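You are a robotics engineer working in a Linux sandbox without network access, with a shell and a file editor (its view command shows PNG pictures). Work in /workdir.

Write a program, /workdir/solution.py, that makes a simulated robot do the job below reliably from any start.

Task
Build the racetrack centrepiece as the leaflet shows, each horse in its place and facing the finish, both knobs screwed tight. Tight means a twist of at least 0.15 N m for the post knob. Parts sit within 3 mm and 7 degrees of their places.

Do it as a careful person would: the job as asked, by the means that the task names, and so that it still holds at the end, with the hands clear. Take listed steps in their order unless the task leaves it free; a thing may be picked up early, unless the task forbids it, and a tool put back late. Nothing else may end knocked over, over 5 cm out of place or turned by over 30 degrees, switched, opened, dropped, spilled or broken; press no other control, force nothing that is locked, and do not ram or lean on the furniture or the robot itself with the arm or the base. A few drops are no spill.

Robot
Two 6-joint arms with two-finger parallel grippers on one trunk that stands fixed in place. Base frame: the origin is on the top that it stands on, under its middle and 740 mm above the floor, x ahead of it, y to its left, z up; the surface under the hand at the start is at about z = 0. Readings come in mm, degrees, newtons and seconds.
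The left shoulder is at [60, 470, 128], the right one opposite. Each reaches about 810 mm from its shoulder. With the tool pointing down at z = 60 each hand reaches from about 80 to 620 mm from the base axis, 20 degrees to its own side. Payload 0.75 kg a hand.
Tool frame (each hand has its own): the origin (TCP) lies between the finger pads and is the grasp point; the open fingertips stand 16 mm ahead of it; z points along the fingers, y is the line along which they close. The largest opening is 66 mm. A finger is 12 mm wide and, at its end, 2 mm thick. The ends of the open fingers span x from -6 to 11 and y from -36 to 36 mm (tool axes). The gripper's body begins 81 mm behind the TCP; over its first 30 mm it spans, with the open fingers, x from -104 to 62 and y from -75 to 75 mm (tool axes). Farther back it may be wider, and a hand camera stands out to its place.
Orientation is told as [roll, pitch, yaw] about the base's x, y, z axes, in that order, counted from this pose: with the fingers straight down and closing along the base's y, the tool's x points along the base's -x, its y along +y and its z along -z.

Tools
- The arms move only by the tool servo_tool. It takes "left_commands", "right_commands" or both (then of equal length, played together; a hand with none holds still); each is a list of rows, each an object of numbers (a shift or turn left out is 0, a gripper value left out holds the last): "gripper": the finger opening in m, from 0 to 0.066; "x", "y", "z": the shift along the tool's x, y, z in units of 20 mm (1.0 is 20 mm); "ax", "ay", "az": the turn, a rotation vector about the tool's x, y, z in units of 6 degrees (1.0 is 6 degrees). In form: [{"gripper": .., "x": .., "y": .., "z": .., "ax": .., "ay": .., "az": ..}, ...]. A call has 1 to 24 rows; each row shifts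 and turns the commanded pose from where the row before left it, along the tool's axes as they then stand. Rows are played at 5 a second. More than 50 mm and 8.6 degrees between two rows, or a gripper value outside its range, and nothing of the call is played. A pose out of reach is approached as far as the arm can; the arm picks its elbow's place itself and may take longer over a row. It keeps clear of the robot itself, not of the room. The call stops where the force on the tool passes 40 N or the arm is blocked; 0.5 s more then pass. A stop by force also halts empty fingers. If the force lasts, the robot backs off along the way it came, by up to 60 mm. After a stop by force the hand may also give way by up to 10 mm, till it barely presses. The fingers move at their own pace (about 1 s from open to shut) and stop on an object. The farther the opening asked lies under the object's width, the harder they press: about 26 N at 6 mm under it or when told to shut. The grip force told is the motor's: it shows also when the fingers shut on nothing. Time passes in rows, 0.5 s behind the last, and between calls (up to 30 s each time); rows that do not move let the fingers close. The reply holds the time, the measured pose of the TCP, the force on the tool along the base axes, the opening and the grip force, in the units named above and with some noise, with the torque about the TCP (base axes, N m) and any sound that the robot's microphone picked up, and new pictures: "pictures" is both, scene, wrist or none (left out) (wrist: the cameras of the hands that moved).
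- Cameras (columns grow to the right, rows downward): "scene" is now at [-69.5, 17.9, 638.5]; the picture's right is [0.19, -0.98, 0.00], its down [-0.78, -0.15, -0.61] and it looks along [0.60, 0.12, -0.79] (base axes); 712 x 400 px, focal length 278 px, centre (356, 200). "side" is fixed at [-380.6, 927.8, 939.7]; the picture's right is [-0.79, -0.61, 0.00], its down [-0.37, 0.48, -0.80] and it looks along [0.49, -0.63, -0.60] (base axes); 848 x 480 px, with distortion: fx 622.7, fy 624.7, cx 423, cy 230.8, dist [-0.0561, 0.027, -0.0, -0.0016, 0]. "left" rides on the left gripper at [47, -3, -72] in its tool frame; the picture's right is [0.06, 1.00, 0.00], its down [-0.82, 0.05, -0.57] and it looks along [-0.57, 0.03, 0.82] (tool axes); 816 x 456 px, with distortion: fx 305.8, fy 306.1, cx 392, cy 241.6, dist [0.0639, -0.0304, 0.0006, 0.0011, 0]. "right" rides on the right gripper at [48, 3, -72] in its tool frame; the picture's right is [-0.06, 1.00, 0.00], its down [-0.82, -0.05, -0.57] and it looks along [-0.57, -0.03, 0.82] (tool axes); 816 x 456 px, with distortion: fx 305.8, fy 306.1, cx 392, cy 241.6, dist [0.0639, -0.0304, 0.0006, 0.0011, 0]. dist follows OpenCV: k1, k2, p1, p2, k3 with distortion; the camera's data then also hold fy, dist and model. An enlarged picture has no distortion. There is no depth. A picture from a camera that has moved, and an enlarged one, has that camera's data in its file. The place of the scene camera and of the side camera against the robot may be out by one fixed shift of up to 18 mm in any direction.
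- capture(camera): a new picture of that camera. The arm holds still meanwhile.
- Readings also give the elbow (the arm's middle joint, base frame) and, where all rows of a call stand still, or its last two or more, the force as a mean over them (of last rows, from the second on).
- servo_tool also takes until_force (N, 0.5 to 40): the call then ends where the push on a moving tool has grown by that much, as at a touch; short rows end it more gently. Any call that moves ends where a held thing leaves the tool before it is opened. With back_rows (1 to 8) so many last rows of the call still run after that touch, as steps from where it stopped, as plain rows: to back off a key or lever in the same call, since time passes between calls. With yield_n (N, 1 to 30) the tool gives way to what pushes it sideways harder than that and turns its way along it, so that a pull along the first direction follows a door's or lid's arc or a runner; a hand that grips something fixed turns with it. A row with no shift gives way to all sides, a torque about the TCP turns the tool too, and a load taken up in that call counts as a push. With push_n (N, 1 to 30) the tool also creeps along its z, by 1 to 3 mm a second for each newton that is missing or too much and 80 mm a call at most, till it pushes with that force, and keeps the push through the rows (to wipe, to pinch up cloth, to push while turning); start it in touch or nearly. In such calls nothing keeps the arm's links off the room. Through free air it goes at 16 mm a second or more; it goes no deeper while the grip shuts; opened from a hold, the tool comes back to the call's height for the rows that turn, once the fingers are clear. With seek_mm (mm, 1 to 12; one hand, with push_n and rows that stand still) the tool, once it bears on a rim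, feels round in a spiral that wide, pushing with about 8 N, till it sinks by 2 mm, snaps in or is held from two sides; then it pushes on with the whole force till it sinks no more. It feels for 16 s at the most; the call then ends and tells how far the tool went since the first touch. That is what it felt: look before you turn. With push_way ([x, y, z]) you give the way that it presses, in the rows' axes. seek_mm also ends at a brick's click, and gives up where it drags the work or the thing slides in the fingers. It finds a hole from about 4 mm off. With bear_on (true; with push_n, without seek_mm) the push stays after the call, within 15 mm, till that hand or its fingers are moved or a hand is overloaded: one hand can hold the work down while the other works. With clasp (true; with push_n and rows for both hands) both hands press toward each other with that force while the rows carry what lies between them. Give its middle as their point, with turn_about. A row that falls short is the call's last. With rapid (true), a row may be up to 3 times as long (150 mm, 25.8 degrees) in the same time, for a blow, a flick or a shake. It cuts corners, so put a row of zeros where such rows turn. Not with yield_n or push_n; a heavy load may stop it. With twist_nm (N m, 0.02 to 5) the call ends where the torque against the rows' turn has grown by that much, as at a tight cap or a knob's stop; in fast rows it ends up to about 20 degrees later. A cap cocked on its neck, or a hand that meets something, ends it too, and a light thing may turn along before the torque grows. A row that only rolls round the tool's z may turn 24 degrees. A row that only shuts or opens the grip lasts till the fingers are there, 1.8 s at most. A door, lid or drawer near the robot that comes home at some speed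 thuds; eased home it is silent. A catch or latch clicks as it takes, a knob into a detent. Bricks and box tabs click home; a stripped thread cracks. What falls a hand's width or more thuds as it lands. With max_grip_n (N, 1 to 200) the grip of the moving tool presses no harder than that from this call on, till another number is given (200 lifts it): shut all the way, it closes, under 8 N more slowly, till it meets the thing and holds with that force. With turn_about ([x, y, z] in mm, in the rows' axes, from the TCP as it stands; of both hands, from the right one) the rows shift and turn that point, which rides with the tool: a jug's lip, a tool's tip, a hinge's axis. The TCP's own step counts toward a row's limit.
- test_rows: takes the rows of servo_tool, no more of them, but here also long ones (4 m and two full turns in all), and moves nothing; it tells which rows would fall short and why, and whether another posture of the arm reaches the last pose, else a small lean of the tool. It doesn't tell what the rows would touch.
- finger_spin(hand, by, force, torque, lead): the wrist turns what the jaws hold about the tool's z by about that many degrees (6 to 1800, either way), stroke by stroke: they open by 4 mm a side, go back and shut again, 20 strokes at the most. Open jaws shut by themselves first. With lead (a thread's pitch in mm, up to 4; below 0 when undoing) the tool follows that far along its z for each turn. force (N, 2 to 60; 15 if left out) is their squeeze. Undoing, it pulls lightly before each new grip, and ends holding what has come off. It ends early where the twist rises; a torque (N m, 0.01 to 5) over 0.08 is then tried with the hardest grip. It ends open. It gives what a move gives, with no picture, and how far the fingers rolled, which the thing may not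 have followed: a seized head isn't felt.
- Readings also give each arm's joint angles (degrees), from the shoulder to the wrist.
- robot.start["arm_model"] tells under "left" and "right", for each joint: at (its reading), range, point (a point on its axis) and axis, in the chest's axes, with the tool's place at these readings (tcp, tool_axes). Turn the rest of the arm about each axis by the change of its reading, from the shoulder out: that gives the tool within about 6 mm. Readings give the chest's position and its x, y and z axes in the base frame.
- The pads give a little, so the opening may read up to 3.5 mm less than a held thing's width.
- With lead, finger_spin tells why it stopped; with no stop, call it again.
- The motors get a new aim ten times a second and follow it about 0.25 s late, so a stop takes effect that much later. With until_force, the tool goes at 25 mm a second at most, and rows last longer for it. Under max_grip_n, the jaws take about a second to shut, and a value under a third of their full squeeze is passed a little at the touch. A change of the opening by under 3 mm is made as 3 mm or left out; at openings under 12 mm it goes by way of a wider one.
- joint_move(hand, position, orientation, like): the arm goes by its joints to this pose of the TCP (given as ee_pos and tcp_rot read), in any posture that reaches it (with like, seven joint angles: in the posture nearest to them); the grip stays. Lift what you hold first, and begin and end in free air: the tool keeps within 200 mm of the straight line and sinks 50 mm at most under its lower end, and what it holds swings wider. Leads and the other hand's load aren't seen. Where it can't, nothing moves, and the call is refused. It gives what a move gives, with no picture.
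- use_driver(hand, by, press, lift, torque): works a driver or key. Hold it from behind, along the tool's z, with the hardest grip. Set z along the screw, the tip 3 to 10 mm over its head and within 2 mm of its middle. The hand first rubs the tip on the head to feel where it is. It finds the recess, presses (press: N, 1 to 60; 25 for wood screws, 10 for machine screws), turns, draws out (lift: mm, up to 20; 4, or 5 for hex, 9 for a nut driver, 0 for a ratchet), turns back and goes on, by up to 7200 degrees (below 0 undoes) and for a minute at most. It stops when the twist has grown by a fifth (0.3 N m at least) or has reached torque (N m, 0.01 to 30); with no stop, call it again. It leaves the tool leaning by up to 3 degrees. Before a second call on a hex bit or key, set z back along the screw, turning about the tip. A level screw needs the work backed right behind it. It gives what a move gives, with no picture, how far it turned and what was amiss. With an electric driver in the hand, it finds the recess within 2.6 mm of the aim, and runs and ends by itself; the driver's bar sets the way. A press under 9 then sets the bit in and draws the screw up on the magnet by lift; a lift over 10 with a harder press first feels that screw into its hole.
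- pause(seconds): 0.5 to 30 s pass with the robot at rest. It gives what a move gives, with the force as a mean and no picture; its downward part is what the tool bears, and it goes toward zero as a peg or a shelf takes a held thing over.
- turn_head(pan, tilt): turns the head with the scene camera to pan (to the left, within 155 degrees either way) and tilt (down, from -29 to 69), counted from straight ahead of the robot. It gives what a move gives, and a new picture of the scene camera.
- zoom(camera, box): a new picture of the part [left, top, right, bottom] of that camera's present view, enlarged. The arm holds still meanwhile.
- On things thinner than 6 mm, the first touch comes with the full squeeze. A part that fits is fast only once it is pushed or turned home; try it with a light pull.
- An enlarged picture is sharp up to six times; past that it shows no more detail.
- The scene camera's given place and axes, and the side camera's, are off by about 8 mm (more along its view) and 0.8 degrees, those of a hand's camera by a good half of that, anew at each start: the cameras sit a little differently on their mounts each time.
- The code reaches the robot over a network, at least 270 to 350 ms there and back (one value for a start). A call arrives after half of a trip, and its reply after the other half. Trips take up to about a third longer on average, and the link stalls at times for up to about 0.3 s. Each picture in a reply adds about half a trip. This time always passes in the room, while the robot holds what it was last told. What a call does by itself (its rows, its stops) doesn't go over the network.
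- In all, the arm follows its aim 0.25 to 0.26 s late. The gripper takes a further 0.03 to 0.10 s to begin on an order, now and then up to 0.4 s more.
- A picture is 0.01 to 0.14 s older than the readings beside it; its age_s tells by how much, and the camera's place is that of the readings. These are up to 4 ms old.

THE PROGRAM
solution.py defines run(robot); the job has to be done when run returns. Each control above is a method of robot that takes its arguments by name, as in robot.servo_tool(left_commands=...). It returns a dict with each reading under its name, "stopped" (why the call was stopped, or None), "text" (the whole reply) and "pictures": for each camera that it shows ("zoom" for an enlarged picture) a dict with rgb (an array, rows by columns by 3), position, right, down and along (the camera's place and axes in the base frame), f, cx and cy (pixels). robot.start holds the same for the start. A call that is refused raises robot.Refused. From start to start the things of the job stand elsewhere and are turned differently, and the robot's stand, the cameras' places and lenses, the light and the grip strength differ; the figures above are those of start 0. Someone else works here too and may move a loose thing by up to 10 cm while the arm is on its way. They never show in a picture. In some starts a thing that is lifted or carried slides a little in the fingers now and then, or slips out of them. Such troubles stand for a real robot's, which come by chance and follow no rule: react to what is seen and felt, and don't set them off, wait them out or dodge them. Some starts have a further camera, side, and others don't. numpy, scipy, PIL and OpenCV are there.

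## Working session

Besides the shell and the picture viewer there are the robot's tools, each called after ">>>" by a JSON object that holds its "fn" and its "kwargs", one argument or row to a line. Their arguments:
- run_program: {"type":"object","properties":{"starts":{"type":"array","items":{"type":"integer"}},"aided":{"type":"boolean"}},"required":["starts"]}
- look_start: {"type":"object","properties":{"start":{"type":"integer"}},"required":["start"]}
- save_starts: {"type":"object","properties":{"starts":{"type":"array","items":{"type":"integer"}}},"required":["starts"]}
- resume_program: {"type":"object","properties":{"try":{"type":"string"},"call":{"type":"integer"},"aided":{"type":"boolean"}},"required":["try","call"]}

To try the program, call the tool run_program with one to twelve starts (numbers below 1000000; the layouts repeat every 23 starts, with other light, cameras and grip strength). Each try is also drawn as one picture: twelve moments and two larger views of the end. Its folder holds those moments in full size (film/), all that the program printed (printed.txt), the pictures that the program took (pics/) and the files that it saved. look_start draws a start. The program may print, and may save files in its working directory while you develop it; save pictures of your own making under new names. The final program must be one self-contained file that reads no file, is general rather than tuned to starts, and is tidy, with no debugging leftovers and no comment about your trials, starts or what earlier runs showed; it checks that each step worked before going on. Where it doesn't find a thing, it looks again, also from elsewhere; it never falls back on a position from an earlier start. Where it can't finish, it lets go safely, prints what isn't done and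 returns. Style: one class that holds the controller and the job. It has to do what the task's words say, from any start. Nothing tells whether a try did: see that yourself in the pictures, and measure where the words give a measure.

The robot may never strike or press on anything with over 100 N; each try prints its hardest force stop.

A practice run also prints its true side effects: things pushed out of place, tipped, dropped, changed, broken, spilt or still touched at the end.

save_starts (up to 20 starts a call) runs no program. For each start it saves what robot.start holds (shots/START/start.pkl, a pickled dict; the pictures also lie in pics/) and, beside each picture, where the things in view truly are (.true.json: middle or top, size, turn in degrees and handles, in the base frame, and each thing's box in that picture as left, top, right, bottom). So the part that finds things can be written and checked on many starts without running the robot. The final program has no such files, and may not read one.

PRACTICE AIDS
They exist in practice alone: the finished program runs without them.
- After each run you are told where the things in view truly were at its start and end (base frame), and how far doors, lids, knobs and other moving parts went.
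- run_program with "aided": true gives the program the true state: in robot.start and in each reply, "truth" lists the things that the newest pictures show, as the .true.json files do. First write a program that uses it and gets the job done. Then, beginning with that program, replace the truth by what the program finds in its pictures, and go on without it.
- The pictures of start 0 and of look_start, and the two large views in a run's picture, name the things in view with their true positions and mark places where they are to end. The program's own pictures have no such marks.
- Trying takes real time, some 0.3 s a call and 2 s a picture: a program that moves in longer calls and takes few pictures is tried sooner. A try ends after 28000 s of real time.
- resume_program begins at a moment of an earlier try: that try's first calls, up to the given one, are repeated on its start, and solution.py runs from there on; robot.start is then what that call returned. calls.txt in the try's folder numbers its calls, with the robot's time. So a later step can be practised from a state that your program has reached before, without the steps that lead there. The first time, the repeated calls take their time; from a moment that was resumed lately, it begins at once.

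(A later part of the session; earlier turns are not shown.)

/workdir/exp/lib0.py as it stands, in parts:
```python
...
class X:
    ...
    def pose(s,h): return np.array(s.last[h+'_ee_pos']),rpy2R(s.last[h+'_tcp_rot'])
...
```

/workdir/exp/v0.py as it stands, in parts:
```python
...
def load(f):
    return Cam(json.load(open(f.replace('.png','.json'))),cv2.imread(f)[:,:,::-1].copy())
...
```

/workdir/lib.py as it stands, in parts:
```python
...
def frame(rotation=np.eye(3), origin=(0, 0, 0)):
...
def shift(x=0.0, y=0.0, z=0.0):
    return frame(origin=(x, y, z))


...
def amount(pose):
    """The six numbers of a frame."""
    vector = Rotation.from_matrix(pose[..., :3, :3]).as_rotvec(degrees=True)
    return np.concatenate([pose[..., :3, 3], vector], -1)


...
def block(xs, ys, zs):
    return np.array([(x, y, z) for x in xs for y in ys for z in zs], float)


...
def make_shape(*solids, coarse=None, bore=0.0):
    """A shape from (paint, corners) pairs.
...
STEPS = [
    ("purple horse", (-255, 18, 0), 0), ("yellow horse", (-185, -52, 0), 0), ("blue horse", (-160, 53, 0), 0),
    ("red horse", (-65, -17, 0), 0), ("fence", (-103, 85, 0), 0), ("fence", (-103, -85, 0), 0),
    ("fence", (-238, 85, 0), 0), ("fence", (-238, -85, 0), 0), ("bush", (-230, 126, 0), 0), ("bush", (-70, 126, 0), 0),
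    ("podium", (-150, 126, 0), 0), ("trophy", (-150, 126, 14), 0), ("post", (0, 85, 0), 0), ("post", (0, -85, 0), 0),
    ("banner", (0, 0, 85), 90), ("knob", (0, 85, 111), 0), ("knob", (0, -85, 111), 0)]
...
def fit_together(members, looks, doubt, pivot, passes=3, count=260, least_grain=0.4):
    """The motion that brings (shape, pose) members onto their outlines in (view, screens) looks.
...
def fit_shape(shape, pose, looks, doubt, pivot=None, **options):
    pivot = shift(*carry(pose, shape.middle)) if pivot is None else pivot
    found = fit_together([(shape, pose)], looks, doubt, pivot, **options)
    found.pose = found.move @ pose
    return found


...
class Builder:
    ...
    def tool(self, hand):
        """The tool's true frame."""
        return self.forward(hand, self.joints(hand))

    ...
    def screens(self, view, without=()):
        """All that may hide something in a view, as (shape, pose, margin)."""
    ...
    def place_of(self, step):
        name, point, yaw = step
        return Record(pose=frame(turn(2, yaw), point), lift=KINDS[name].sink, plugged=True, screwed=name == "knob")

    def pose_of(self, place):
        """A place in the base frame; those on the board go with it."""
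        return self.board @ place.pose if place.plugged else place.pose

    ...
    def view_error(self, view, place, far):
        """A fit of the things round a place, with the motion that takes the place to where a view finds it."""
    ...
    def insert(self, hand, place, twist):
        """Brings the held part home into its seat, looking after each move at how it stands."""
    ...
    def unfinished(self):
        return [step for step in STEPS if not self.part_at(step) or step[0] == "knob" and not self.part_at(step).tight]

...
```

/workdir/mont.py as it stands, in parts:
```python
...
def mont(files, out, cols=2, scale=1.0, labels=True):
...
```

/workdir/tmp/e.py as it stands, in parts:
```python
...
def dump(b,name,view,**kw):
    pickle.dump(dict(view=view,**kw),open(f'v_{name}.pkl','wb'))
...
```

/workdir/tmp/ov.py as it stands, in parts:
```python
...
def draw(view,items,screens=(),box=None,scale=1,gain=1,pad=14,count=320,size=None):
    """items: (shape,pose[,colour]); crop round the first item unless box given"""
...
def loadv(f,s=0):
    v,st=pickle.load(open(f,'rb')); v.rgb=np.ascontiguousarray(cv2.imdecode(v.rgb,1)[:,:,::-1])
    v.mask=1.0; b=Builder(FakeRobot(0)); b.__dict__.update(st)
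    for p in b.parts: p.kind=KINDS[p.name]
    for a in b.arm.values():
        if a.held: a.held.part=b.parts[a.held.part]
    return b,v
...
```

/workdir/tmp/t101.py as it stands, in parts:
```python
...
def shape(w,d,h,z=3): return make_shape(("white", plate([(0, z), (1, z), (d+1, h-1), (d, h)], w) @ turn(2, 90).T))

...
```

View /workdir/tmp/a.png

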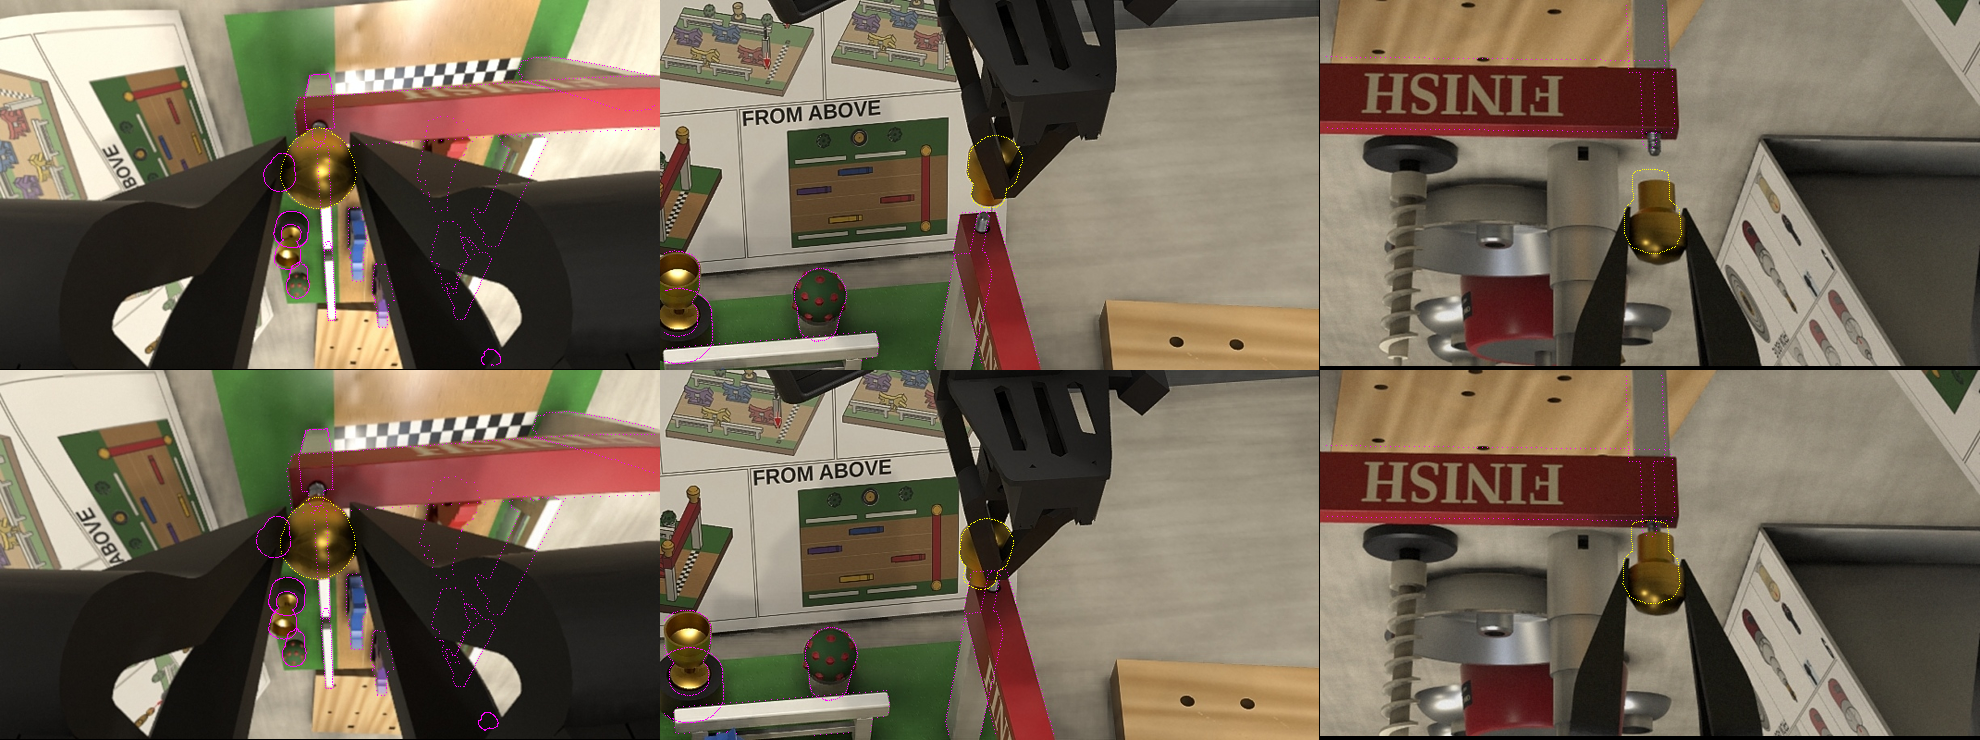

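```bash
cd /workdir && cat > tmp/t140.py <<'E'
import sys,glob; sys.path.insert(0,'tmp')
from ov import *
ims=[]
for a in sys.argv[1:]:
    run,n=a.split(':'); f=glob.glob(f'runs/{run}/v/{int(n):04d}_*.pkl')[0]
    b,v=loadv(f); H,W=v.rgb.shape[:2]
    step=b.unfinished()[0]; place=b.place_of(step)
    for h,ar in b.arm.items():
        if ar.held: ar.held.part.pose=b.tool(h)@ar.held.in_hand
    fit=b.view_error(v,place,False)
    ban=[p for p in b.parts if p.name=='banner'][0]
    print(norm(ban.pose[:3,3]-v.pose[:3,3]))
    it=[(ban.kind.shape,ban.pose,(255,0,255)),(ban.kind.shape,fit.move@ban.pose,(0,255,0))]
    ims.append(draw(v,it,b.screens(v,[ban]),box=np.array([300,30,W,260]),scale=3,count=500))
mont(ims,'tmp/a.png',1)
E
rm -f tmp/a.png; python3 tmp/t140.py 038_start2003:642 038_start2003:650; grep -n "def screens" -A22 src/*.py | cut -d- -f3- ; grep -n "banner" src/02_shapes.py; grep -n "STUD" src/*.py
```

```text
  error 0.80 [(206, 0.86)] [-0.94  6.55  0.26  0.25  0.02  0.23]
167.62089714066133
  error 0.79 [(205, 0.84)] [-1.22  6.51  0.25  0.26 -0.02  0.36]
154.37617534343832
src/40_find.py:35:    def screens(self, view, without=()):
        """All that may hide something in a view, as (shape, pose, margin)."""
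        shapes = [(shape, pose, 1.0) for shape, pose in self.lying_about(without)]
        shapes += [(*fixture, 0.0) for fixture in self.fixtures()] + [(*floor, -2.0) for floor in self.floors()[1:]]
        for hand in HANDS:
            palm, tips, *links = self.arm_shapes(hand)
            own = norm(carry(palm[1], self.arm[hand].mount[:3, 3]) - view.pose[:3, 3]) < 20
            shapes += [(*tips, 1.0)] if own else [(*tips, 2.0), (*palm, 4.0)] + [(*link, 0.0) for link in links]
        return shapes

    @staticmethod
    def fit_resting(kind, pose, looks, slack, **options):
        """Fits a part that rests on something level."""
        yaw = 0 if kind.round and abs(pose[2, 2]) > 0.99 else np.degrees(slack / kind.shape.radius) * 1.3
        return fit_shape(kind.shape, pose, looks, (slack, slack, kind is not TRAY, 0, 0, yaw), **options)

    def seeds(self, kind, view, found, near, within):
        """The points on the table, and those on the board and the trays, where a paint map is densest."""
        grid = carry(self.bench, np.stack(np.meshgrid(np.arange(*WORK_X, 3.0), np.arange(*WORK_Y, 3.0), 0), -1)[:, :, 0])
        grid[..., 2] = self.floor_at(grid) + 14
        pixels = project(view, grid)
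        seen = in_picture(view, pixels) & (unit(grid - view.pose[:3, 3]) @ view.pose[:3, 2] > 0.5)
        if near is not None:
195:KINDS["banner"] = make_kind(
237:    ("banner", (0, 0, 85), 90), ("knob", (0, 85, 111), 0), ("knob", (0, -85, 111), 0)]
src/02_shapes.py:245:STUD = make_shape(("glossy", lathe([(3, 0.5), (3, 7), (1.6, 9)], sides=10)))
src/60_move.py:241:            stud = fit_shape(STUD, seat, looks, (0.7, 0.7, 0, 0, 0, 0), count=60)
```

View /workdir/tmp/a.png

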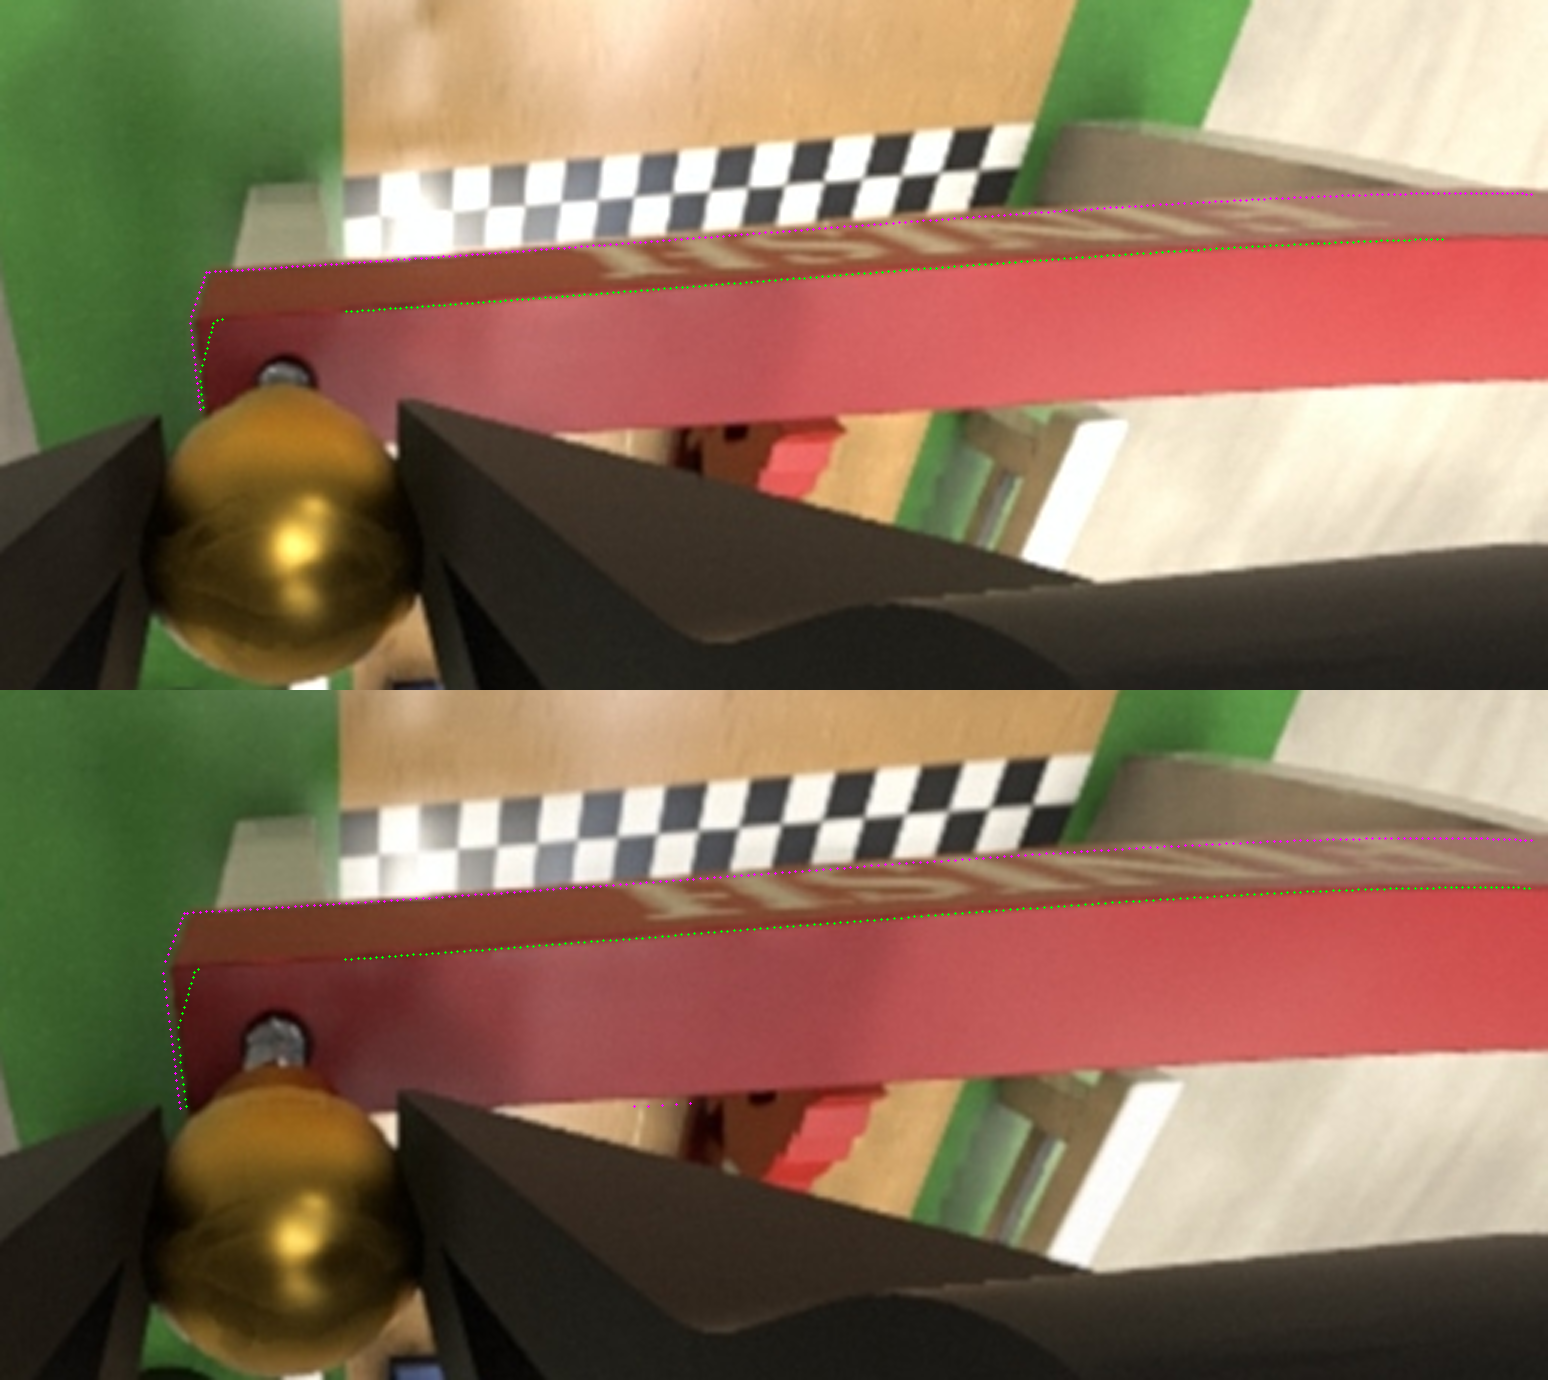

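```bash
cd /workdir && sed -n 1,110p src/02_shapes.py; sed -n 190,263p src/02_shapes.py; nproc
```

```text
# ---------------------------------------------------------------- shapes, as unions of convex solids

def block(xs, ys, zs):
    return np.array([(x, y, z) for x in xs for y in ys for z in zs], float)


def plate(profile, half):
    return np.array([(x, y, z) for x, z in profile for y in (-half, half)], float)


def lathe(profile, x=0.0, y=0.0, sides=20):
    ring = np.radians(np.arange(sides) * 360 / sides)
    gain = 2 / (1 + np.cos(np.pi / sides))
    return np.array([(x + gain * r * np.cos(a), y + gain * r * np.sin(a), z) for r, z in profile for a in ring])


def peg(x=0.0):
    return "wood", lathe([(3, 0), (3, 1.3 - PEG), (1.7, -PEG)], x, sides=10)


def faces(points):
    """The outward planes of a convex solid."""
    planes = ConvexHull(points).equations
    return planes[np.sort(np.unique(planes.round(3) + 0.0, axis=0, return_index=True)[1])]


def bulk(points):
    """The planes of a simple solid, filled up to a common count, for collision checks."""
    planes = faces(points)
    return planes[np.arange(10) % len(planes)]


def make_shape(*solids, coarse=None, bore=0.0):
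    """A shape from (paint, corners) pairs.

    coarse gives simple solids round it in place of its bounding box. bore is the radius of a hole in the underside
    of a piece of turned metal, whose sharp edges show from close by even within its outline."""
    edges, sides, paints = [], [], []
    for paint, points in solids:
        hull = ConvexHull(points)
        for facet, neighbours in enumerate(hull.neighbors):
            for corner, other in enumerate(neighbours):
                if facet < other and hull.equations[facet, :3] @ hull.equations[other, :3] < 0.99999:
                    edges.append(points[np.delete(hull.simplices[facet], corner)])
                    sides.append(hull.equations[[facet, other]])
                    paints.append(paint)
    ring = lathe([(bore, 0)]) if bore else np.zeros((0, 3))
    for ends in zip(ring, np.roll(ring, 1, 0)):
        edges.append(ends)
        sides.append([(0, 0, -1, -20), (*sum(ends), -1e6)])
        paints.append("bore")
    sides = np.array(sides)
    planes = [faces(points) for _, points in solids]
    corners = np.concatenate([points for _, points in solids])
    low, high = corners.min(0), corners.max(0)
    return Record(
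        solids=[points for _, points in solids], coats=[paint for paint, _ in solids],
        corners=corners, middle=(low + high) / 2, radius=norm(high - low) / 2,
        edges=np.array(edges), sides=sides, paints=np.array(paints),
        sharp=(bore > 0) & (angle_between(sides[:, 0, :3], sides[:, 1, :3]) > 48),
        planes=np.concatenate(planes), starts=np.cumsum([0] + [len(p) for p in planes[:-1]]),
        bulk=np.array([bulk(points) for points in coarse or [block(*zip(low, high))]]))


def depth_in(shape, points):
    """For each point and each of a shape's solids, about how far the point lies outside; below 0 inside."""
    return np.maximum.reduceat(points @ shape.planes[:, :3].T + shape.planes[:, 3], shape.starts, 1)


def simple_shape(paint, *solids):
    return make_shape(*[(paint, points) for points in solids], coarse=solids)


def skin(corners, spacing=15.0):
    """Points over the faces of a solid whose eight corners are in the order of a block's."""
    points = corners.reshape(2, 2, 2, 3)
    for axis in range(3):
        near, far = np.moveaxis(points, axis, 0)
        count = int(norm(far - near, axis=-1).max() / spacing) + 2
        points = np.moveaxis(np.linspace(near, far, count), 0, axis)
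    outside = np.ones(points.shape[:3], bool)
    outside[1:-1, 1:-1, 1:-1] = False
    return points[outside]


def finger_solids(opening):
    """Each finger as three tapering pieces; a section is z, its x range and its y range from the inner face's tip."""
    sections = [(FINGERTIPS, (-5.5, 7), (0, 2)), (-34, (-20, 23), (3.6, 24)), (-44, (-22, 31), (4.3, 32)),
                (-72, (-26, 33), (6.3, 33))]
    return [np.array([(s[1][i], side * (opening / 2 + s[2][j]), s[0]) for i in (0, 1) for j in (0, 1) for s in pair])
            for side in (-1, 1) for pair in zip(sections, sections[1:])]


PALM = [block((-26, 26), (-75, 75), (-112, -70)), block((-12, 12), (-12, 12), (-72, -58)),
        block((26, 62), (-16, 16), (-104, -68)), block((-104, -55), (-22, 22), (-140, -84)),
        block((-60, 34), (-34, 34), (-160, -108)), block((-32, 32), (-34, 34), (-225, -160))]
PALM_SKIN = [skin(solid, 18) for solid in PALM]
PALM_SHAPE = simple_shape("black", *PALM)


@cache
def fingers(opening):
    shape = simple_shape("black", *finger_solids(opening))
    shape.skins = [skin(solid, 6 if solid[:, 2].max() > 0 else 12) for solid in shape.solids]
    return shape


def gaps(solids, poses, groups, most=60.0):
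    """For each pose, the least distance from groups of points that ride with it to any of the solids."""
    least = np.full(len(poses), most)
    "gold", 24, 6, holds=[(0, 34, 26, 6), (0, 3, 22, 4)], rests=[UPRIGHT, (1, 87), (1, 180)])
KINDS["post"] = make_kind(
    make_shape(("white", block((-8, 8), (-8, 8), (0, 85))), ("wood", block((-4.8, 4.8), (-4.8, 4.8), (-PEG, 0))),
               ("glossy", lathe([(3, 85), (3, 118), (1.6, 120)], sides=10))),
    "white", 4, span=7, holds=[(0, 62, 16, 4), (0, 46, 16, 4), (0, 22, 16, 4)], rests=[UPRIGHT, (1, 90)])
KINDS["banner"] = make_kind(
    make_shape(("red", block((-96, 96), (-9, 9), (0, 26)))),
    "red", 2, 35, span=85, holds=[(x, 13, 18, 5) for x in (0, -30, 30)],
    edge_holds=[(x, 13, 26, 4) for x in (0, -45, 45)], rests=[UPRIGHT, (0, 90)])
KINDS["knob"] = make_kind(
    make_shape(("gold", lathe([(7.9, 10.8), (11.7, 14.3), (12.2, 24), (9.7, 28.4), (3.4, 31)])),
               ("gold", lathe([(7.9, 0), (7.9, 16)])), bore=3.3),
    "gold", 24, 9, holds=[(0, 20, 25, 6), (0, 3.5, 16, 4), (0, 22, 25, 4.5)],
    rests=[(1, 93), UPRIGHT, (1, 73), (1, 126), (1, 162), (1, 180)])


def swap_costs(kind, giver, width):
    """How awkward it is to take a part from fingers at the frame giver, for each of its twists and grasps."""
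    takers = inv(giver) @ kind.symmetry[:, None] @ kind.grasps
    angle = angle_between(takers[..., :3, 2], (0, 0, 1))
    cost = np.where((angle > 58) & (angle < 142), ((angle - 90) / 45) ** 2, np.inf)
    room = np.full(cost.shape, 9.0)
    for grip, (giver_slack, taker_slack) in product(np.unique(kind.widths), ((0, HANDOVER_SLACK), (HANDOVER_SLACK, 0))):
        pair = fingers(round(width + giver_slack)), fingers(round(grip + taker_slack))
        for back in (0, 20):
            poses = shift(z=back * (giver_slack > 0)) @ takers @ shift(z=-back * (taker_slack > 0))
            for one, other, relation in ((*pair, poses), (*pair[::-1], inv(poses))):
                live = np.isfinite(cost) & (kind.widths == grip) & (room > 2.5)
                solids = np.r_[one.bulk, PALM_SHAPE.bulk]
                room[live] = np.minimum(room[live], gaps(solids, relation[live], other.skins + PALM_SKIN, 9.0))
    return np.where(room > 2.5, cost + ((9 - room) / 3.5) ** 2, np.inf)


@cache
def swap_table(name):
    """The cost of handing a part over from each of its grasps to each other one."""
    kind = KINDS[name]
    coarse = Record(**{**vars(kind), "symmetry": kind.symmetry[::3 if kind.round else 1]})
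    return np.array([swap_costs(coarse, grasp, width).min(0) for grasp, width in zip(kind.grasps, kind.widths)])


# The leaflet's steps: each part with its place in the board's frame.
STEPS = [
    ("purple horse", (-255, 18, 0), 0), ("yellow horse", (-185, -52, 0), 0), ("blue horse", (-160, 53, 0), 0),
    ("red horse", (-65, -17, 0), 0), ("fence", (-103, 85, 0), 0), ("fence", (-103, -85, 0), 0),
    ("fence", (-238, 85, 0), 0), ("fence", (-238, -85, 0), 0), ("bush", (-230, 126, 0), 0), ("bush", (-70, 126, 0), 0),
    ("podium", (-150, 126, 0), 0), ("trophy", (-150, 126, 14), 0), ("post", (0, 85, 0), 0), ("post", (0, -85, 0), 0),
    ("banner", (0, 0, 85), 90), ("knob", (0, 85, 111), 0), ("knob", (0, -85, 111), 0)]
# Where the kit packs its white parts, in their tray's frame.
SLOTS = {"fence": [(30, y) for y in (-78, -28, 22, 72)], "post": [(-70, -53), (-70, 27)]}

BOARD = make_shape(("wood", block(BOARD_X, BOARD_Y, (-BOARD_HEIGHT, 0))))
GRASS = make_shape(*[("grass", block(BOARD_X, ys, (-0.1, 0))) for ys in ((BOARD_Y[0], -TRACK_Y), (TRACK_Y, BOARD_Y[1]))])
MOUTHS = make_shape(*[("dark", block((x - 5, x + 5), (y - 5, y + 5), (-0.1, 0)) if x == 0 else
                       lathe([(3.15, -0.1), (3.15, 0)], x, y, 10)) for x, y, _ in HOLES])
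STUD = make_shape(("glossy", lathe([(3, 0.5), (3, 7), (1.6, 9)], sides=10)))
TRAY = make_kind(make_shape(("tray", block((-100, 100), (-100, 100), (-TRAY_HEIGHT, 0)))), "tray", 4, rests=[UPRIGHT])
LEAFLET = make_shape(("white", plate([(0, 4), (1, 4), (151, 263), (150, 264)], 210) @ turn(2, 90).T),
                     coarse=[plate([(-4, 0), (195, 0), (154, 267), (149, 267)], 211) @ turn(2, 90).T])
TABLE = simple_shape("table", block((-3000, 3000), (-3000, 3000), (-100, 0)))
# Kept clear, counted from the board: the wall behind it and the bench space of the kit beside it.
SURROUNDINGS = simple_shape(
    "table", block((-3000, 3000), (400, 600), (-20, 1500)), block((440, 900), (190, 400), (-20, 290)),
    lathe([(32, -20), (28, 175)], 487, 65, 8), lathe([(40, -20), (40, 0)], 493, -65, 8),
    lathe([(22, 0), (22, 190)], 493, -65, 8), block((570, 900), (-120, 130), (-20, 70)))
ARM_BASE = simple_shape("black", lathe([(110, 0), (110, 22)], sides=8), lathe([(72, 0), (66, 85)], sides=8),
                        lathe([(56, 0), (56, 165)], sides=8), block((-200, 0), (-70, 70), (0, 75)))
KEEP_OUT = simple_shape("black", lathe([(100, 0), (100, 72)], sides=8))
UPPER_ARM = simple_shape("black", block((-30, 330), (-42, 42), (-50, 50)))
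FOREARM = simple_shape("black", block((-35, 325), (-42, 42), (-34, 34)))
POLE = simple_shape("black", lathe([(52, 0), (52, 45)], 5, 0, 8),
                    np.r_[block((-25, 35), (-30, 30), (0,)), block((-90, -28), (-35, 35), (400,))],
                    np.r_[block((-90, -28), (-35, 35), (400,)), block((-130, -30), (-50, 50), (700,))])

2
```

```bash
cd /workdir && mkdir -p tmp/src_038 && cp src/*.py tmp/src_038/ && cat > tmp/t141.py <<'E'
import sys,glob,os,io,contextlib; sys.path.insert(0,'tmp')
from ov import *
TOP = make_shape(("red", block((-96, 96), (-9, 9), (25.9, 26))))
def view_error(self, view, place, far, top):
    near = self.pose_of(place)[:3, 3]
    ban=[p for p in self.parts if p.name=='banner'][0]
    marks, sway = [(ban.kind.shape, ban.pose)]+[(TOP,ban.pose)]*top, (2.5, 2.5, 1, 0.7, 0.7, 0.8)
    pivot = frame(view.pose[:3, :3] if far else np.eye(3), near)
    looks = [(view, self.screens(view))]
    fits = [fit_together(marks, looks, np.r_[(slack, slack, 1), sway[3:]] if far else sway, pivot, 4, 500) for slack in ((1.5, 4) if far else (0,))]
    f=max(fits, key=lambda fit: fit.score); f.am=amount(inv(pivot)@f.move@pivot); return f
out=[]
for run in sum((sorted(glob.glob(f'runs/{r}*')) for r in sys.argv[2:]),[]):
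    fs={int(os.path.basename(f)[:4]):f for f in glob.glob(run+'/v/*.pkl')}
    for n in sorted(fs):
        if n<500 or not(n+1 in fs and n+2 in fs and '_z' not in os.path.basename(fs[n]) and 'zscene' in fs[n+1] and ('zleft' in fs[n+2] or 'zright' in fs[n+2])): continue
        b,v=loadv(fs[n]); hand=os.path.basename(fs[n])[5:-4]
        ban=[p for p in b.parts if p.name=='banner'][0]
        if ban.step is None: continue
        place=min((b.place_of(s) for s in STEPS[-2:]),key=lambda p:norm((b.pose_of(p)-b.tool(hand))[:3,3]))
        if norm((b.pose_of(place)-b.tool(hand))[:2,3])>30: continue
        views=[v,loadv(fs[n+1])[1],loadv(fs[n+2])[1]]
        held=b.arm[hand].held
        row=dict(run=run[5:],n=n,held=bool(held))
        for top in (0,1):
            if held: held.part.pose=b.tool(hand)@held.in_hand
            fits=[view_error(b,w,place,k>0,top) for k,w in enumerate(views)]
            row[top]=[(f.score,f.am) for f in fits]
            row['fits',top]=[f.move for f in fits]
        part=held.part if held else min((p for p in b.parts if p.name=='knob' and p.pose is not None),key=lambda p:norm((p.pose-b.pose_of(place))[:3,3]))
        for name,(a,c) in dict(old=(0,0),wrist=(1,0),all=(1,1)).items():
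            e=row['fits',a][0]
            ws=[v]+[Record(**{**vars(w),'pose':e@inv(m)@w.pose}) for w,m in zip(views[1:],row['fits',c][1:])]
            looks=[(w,b.screens(w,[part])) for w in ws]
            if held: f=fit_shape(part.kind.shape,part.pose,looks,(3,1,3,2,4,1),b.tool(hand)@shift(z=10),passes=4)
            else: f=fit_shape(part.kind.shape,e@part.pose,looks,(1.5,1.5,2,2,2,1.5),passes=4)
            row[name]=(f.score,f.supports,amount(inv(e@b.pose_of(place))@f.pose))
        out.append(row)
pickle.dump(out,open(sys.argv[1],'wb'))
E
export OMP_NUM_THREADS=1 OPENBLAS_NUM_THREADS=1; (time python3 tmp/t141.py tmp/k38.pkl 038 >/dev/null) 2>&1 | tail -5 & (time python3 tmp/t141.py tmp/k37.pkl 037 > /dev/null) 2>&1 | tail -5; wait
cat > tmp/t142.py <<'E'
import pickle,sys,numpy as np
np.set_printoptions(precision=2,suppress=True,linewidth=200)
rows=sum((pickle.load(open(f,'rb')) for f in sys.argv[1:]),[])
for held in (True,False):
    rs=[r for r in rows if r['held']==held]
    print('held',held,len(rs))
    for k in ('old','wrist','all'):
        s=np.array([r[k][0] for r in rs]); print(' ',k,s.mean().round(3),np.percentile(s,[0,2,5,10,25,50]),np.mean([r[k][1] for r in rs],0))
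    for t in (0,1):
        print('  scores',t,np.percentile([[x[0] for x in r[t]] for r in rs],[0,5,50],axis=0).T.ravel())
    for r in rs:
        d=[np.linalg.norm((r[0][k][1]-r[1][k][1])[:2]) for k in range(3)]
        if max(d)>1.5: print('   ',r['run'],r['n'],np.array(d),r[0][int(np.argmax(d))][1][:3],r[1][int(np.argmax(d))][1][:3],*['%.2f'%r[k][0] for k in ('old','wrist','all')])
E
python3 tmp/t142.py tmp/k38.pkl tmp/k37.pkl
```

```text
real	1m27.472s
user	1m25.045s
sys	0m1.464s

real	1m34.137s
user	1m31.018s
sys	0m1.769s
held True 102
  old 0.841 [0.64 0.67 0.69 0.71 0.83 0.86] [0.82 0.78 0.9 ]
  wrist 0.845 [0.66 0.7  0.78 0.79 0.82 0.85] [0.8  0.81 0.91]
  all 0.84 [0.69 0.7  0.75 0.79 0.81 0.84] [0.81 0.79 0.9 ]
  scores 0 [0.52 0.6  0.78 0.69 0.74 0.84 0.84 0.88 0.97]
  scores 1 [0.64 0.67 0.8  0.74 0.78 0.86 0.84 0.87 0.92]
    038_start2003 642 [6.61 0.01 0.13] [-0.94  6.55  0.26] [-0.55 -0.05  0.13] 0.70 0.84 0.80
    038_start2003 650 [6.42 0.11 0.09] [-1.22  6.51  0.25] [-0.7   0.11 -0.71] 0.64 0.84 0.82
    038_start2003 756 [6.56 0.08 0.1 ] [-1.47  7.18  0.28] [-1.19  0.62 -0.07] 0.70 0.82 0.81
    038_start2003 815 [6.39 0.09 0.12] [-1.41  7.07  0.27] [-1.08  0.69 -0.69] 0.68 0.83 0.84
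    038_start2003 820 [6.66 0.32 0.11] [-1.26  7.5   0.3 ] [-0.79  0.87 -0.96] 0.66 0.84 0.82
    038_start2003 893 [6.6  0.11 0.11] [-1.01  7.46  0.3 ] [-1.02  0.87  0.16] 0.69 0.81 0.83
    038_start2003 898 [6.13 0.03 0.12] [-0.79  7.6   0.29] [-0.29  1.49 -1.  ] 0.69 0.86 0.86
    038_start2003 949 [6.23 0.11 0.11] [-1.43  7.39  0.38] [-1.24  1.16 -0.59] 0.67 0.80 0.82
held False 98
  old 0.804 [0.11 0.13 0.64 0.72 0.8  0.84] [0.76 0.77 0.86]
  wrist 0.805 [0.11 0.12 0.7  0.74 0.8  0.84] [0.77 0.73 0.86]
  all 0.8 [0.12 0.12 0.69 0.73 0.79 0.84] [0.78 0.71 0.86]
  scores 0 [0.53 0.56 0.7  0.68 0.73 0.81 0.86 0.88 0.97]
  scores 1 [0.49 0.6  0.73 0.73 0.75 0.83 0.87 0.88 0.91]
    038_start2002 664 [0.   2.05 0.02] [-0.54  2.52  0.15] [-0.05  0.53  0.17] 0.64 0.64 0.70
    038_start2003 905 [2.16 0.22 0.16] [-2.47 -0.05 -0.55] [-0.34 -0.38 -1.22] 0.20 0.22 0.22
    038_start2003 1100 [1.88 0.06 0.31] [-2.07  0.3  -0.52] [-0.2   0.41 -0.95] 0.72 0.83 0.82
    038_start2004 762 [0.78 2.11 0.14] [1.21 1.06 0.07] [ 0.35  2.99 -0.  ] 0.82 0.80 0.84
    037_start1014 570 [2.66 0.1  0.04] [-2.19 -0.17 -0.44] [ 0.47 -0.05 -1.03] 0.71 0.85 0.83
    037_start1017 749 [6.43 0.07 0.13] [ 0.41 -5.47  0.37] [-0.05  0.94 -0.5 ] 0.63 0.78 0.78
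    037_start1039 966 [1.66 0.16 0.1 ] [ 2.11 -0.51 -0.04] [ 0.46 -0.68 -0.21] 0.74 0.87 0.87
```

```bash
cd /workdir && cat >> tmp/t142.py <<'E'
for k in ('old','wrist','all'):
    rs=[r for r in rows if not r['held'] and r[k][0]>0.5 and abs(r['old'][2][2])<3]
    a=np.array([r[k][2] for r in rs]); print('seated',k,len(rs),a[:,:3].mean(0),a[:,:3].std(0),np.abs(a[:,:3]).max(0))
    rs=[r for r in rows if r['held'] and r[k][0]>0.5 and abs(r['old'][2][2])<12 and '2003' not in r['run']]
    a=np.array([r[k][2] for r in rs]); print('on stud',k,len(rs),a[:,:3].mean(0),a[:,:3].std(0),np.abs(a[:,:3]).max(0))
E
python3 tmp/t142.py tmp/k38.pkl tmp/k37.pkl | tail -6
sed -i 's/(2.5, 2.5, 1, 0.7, 0.7, 0.8)/(2.5, 2.5, 0.4 if top else 1, 0.7, 0.7, 0.8)/' tmp/t141.py
export OMP_NUM_THREADS=1 OPENBLAS_NUM_THREADS=1; python3 tmp/t141.py tmp/k38.pkl 038 036 >/dev/null & python3 tmp/t141.py tmp/k37.pkl 037 035 > /dev/null; wait; python3 tmp/t142.py tmp/k38.pkl tmp/k37.pkl
```

```text
seated old 47 [-0.09 -0.28 -0.08] [0.75 0.71 0.21] [1.45 1.6  0.55]
on stud old 46 [-0.1  -0.07  5.86] [0.64 0.57 0.34] [1.74 1.54 7.32]
seated wrist 47 [-0.12 -0.29 -0.06] [0.74 0.7  0.23] [1.36 1.6  0.62]
on stud wrist 46 [-0.01 -0.06  5.84] [0.66 0.57 0.34] [1.88 1.53 7.29]
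seated all 47 [-0.1  -0.3   0.08] [0.75 0.68 0.24] [1.34 1.59 0.7 ]
on stud all 46 [-0.01 -0.1   5.93] [0.67 0.56 0.34] [1.89 1.51 7.41]
held True 205
  old 0.844 [0.57 0.65 0.69 0.76 0.83 0.86] [0.82 0.79 0.89]
  wrist 0.847 [0.61 0.7  0.78 0.8  0.82 0.85] [0.82 0.81 0.89]
  all 0.842 [0.65 0.7  0.76 0.79 0.82 0.84] [0.83 0.78 0.89]
  scores 0 [0.52 0.59 0.78 0.64 0.74 0.83 0.84 0.9  0.97]
  scores 1 [0.54 0.66 0.79 0.71 0.78 0.85 0.84 0.88 0.92]
    038_start2003 642 [6.58 0.01 0.13] [-0.94  6.55  0.26] [-0.54 -0.02  0.02] 0.70 0.84 0.81
    038_start2003 650 [6.56 0.11 0.09] [-1.22  6.51  0.25] [-0.77 -0.04 -0.11] 0.64 0.82 0.79
    038_start2003 756 [6.58 0.08 0.1 ] [-1.47  7.18  0.28] [-1.2   0.6  -0.01] 0.70 0.82 0.81
    038_start2003 815 [6.53 0.09 0.12] [-1.41  7.07  0.27] [-1.13  0.54 -0.12] 0.68 0.81 0.81
    038_start2003 820 [6.86 0.32 0.11] [-1.26  7.5   0.3 ] [-0.86  0.66 -0.21] 0.66 0.82 0.79
    038_start2003 893 [6.56 0.11 0.11] [-1.01  7.46  0.3 ] [-1.01  0.9   0.03] 0.69 0.81 0.83
    038_start2003 898 [6.35 0.03 0.12] [-0.79  7.6   0.29] [-0.37  1.27 -0.19] 0.69 0.85 0.85
    038_start2003 949 [6.36 0.11 0.11] [-1.43  7.39  0.38] [-1.28  1.02 -0.11] 0.67 0.79 0.81
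    036_start1017 960 [6.7  0.08 0.14] [-1.71  5.55  0.59] [-1.07 -1.12 -0.02] 0.58 0.93 0.93
    036_start1020 758 [6.21 0.02 0.12] [-0.73  6.99  0.29] [-0.6   0.78  0.01] 0.64 0.80 0.81
    036_start1029 630 [7.08 0.06 0.13] [-0.15  6.93  0.46] [-0.83 -0.11 -0.07] 0.57 0.82 0.80
    036_start1033 600 [0.69 2.16 0.06] [-0.04  0.81  0.29] [-0.47  2.93  0.11] 0.83 0.83 0.76
    035_start1034 818 [6.73 0.06 0.23] [-1.14  4.65  0.25] [-0.06 -1.99 -0.12] 0.64 0.91 0.89
held False 194
  old 0.817 [0.11 0.57 0.68 0.72 0.8  0.84] [0.77 0.77 0.87]
  wrist 0.821 [0.11 0.58 0.7  0.74 0.8  0.84] [0.79 0.75 0.87]
  all 0.814 [0.12 0.58 0.7  0.73 0.8  0.84] [0.79 0.73 0.86]
  scores 0 [0.5  0.55 0.7  0.66 0.71 0.8  0.86 0.89 0.97]
  scores 1 [0.47 0.58 0.72 0.73 0.75 0.83 0.84 0.88 0.91]
    038_start2002 664 [0.   2.05 0.02] [-0.54  2.52  0.15] [-0.05  0.53  0.17] 0.64 0.64 0.69
    038_start2003 905 [2.08 0.22 0.16] [-2.47 -0.05 -0.55] [-0.39 -0.13 -0.26] 0.20 0.21 0.21
    038_start2003 1100 [1.94 0.06 0.31] [-2.07  0.3  -0.52] [-0.16  0.6  -0.18] 0.72 0.83 0.83
    038_start2004 762 [0.19 2.11 0.14] [1.21 1.06 0.07] [ 0.35  2.99 -0.  ] 0.82 0.79 0.82
    036_start1017 769 [2.89 0.12 0.13] [-3.39 -1.1  -0.29] [-0.51 -0.87 -0.08] 0.72 0.86 0.87
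    036_start1024 668 [1.97 0.1  0.06] [-2.96 -0.26 -0.17] [-0.99 -0.31 -0.09] 0.68 0.84 0.84
    036_start1024 1016 [2.04 0.12 0.11] [ 1.   -0.57  0.2 ] [-1.01 -0.88  0.  ] 0.67 0.87 0.84
    036_start1025 907 [1.92 0.08 0.08] [-2.42 -1.15 -0.23] [-0.5  -1.02 -0.1 ] 0.69 0.83 0.83
    036_start1032 604 [2.4  0.14 0.15] [-3.4  -0.56 -0.27] [-1.01 -0.61 -0.11] 0.72 0.83 0.84
    036_start1033 971 [1.84 0.14 0.18] [ 0.64 -1.94 -0.41] [-1.08 -1.26 -0.07] 0.79 0.79 0.79
    037_start1014 570 [2.74 0.1  0.04] [-2.19 -0.17 -0.44] [ 0.53  0.13 -0.19] 0.71 0.83 0.83
    037_start1017 749 [6.53 0.07 0.13] [ 0.41 -5.47  0.37] [-0.06  1.04 -0.1 ] 0.63 0.77 0.77
    037_start1039 966 [1.7  0.16 0.1 ] [ 2.11 -0.51 -0.04] [ 0.42 -0.68 -0.04] 0.74 0.85 0.84
    035_start1013 1228 [2.71 0.19 0.16] [ 1.19 -0.69 -0.28] [-1.5  -0.43 -0.09] 0.64 0.85 0.84
    035_start1034 619 [2.67 0.11 0.16] [-3.6   0.95 -0.27] [-0.98  1.48 -0.07] 0.69 0.85 0.86
seated old 95 [-0.15 -0.05 -0.15] [0.66 0.69 0.23] [1.45 1.6  0.69]
on stud old 101 [-0.24  0.14  6.03] [1.14 0.67 0.8 ] [6.68 2.67 9.07]
seated wrist 95 [-0.16 -0.04 -0.14] [0.69 0.7  0.24] [1.61 1.58 0.82]
on stud wrist 101 [-0.16  0.16  5.94] [1.16 0.67 0.8 ] [6.66 2.69 9.02]
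seated all 95 [-0.17 -0.05 -0.02] [0.68 0.68 0.32] [1.71 1.58 1.46]
on stud all 101 [-0.14  0.12  6.06] [1.17 0.67 0.82] [6.58 2.65 9.31]
```

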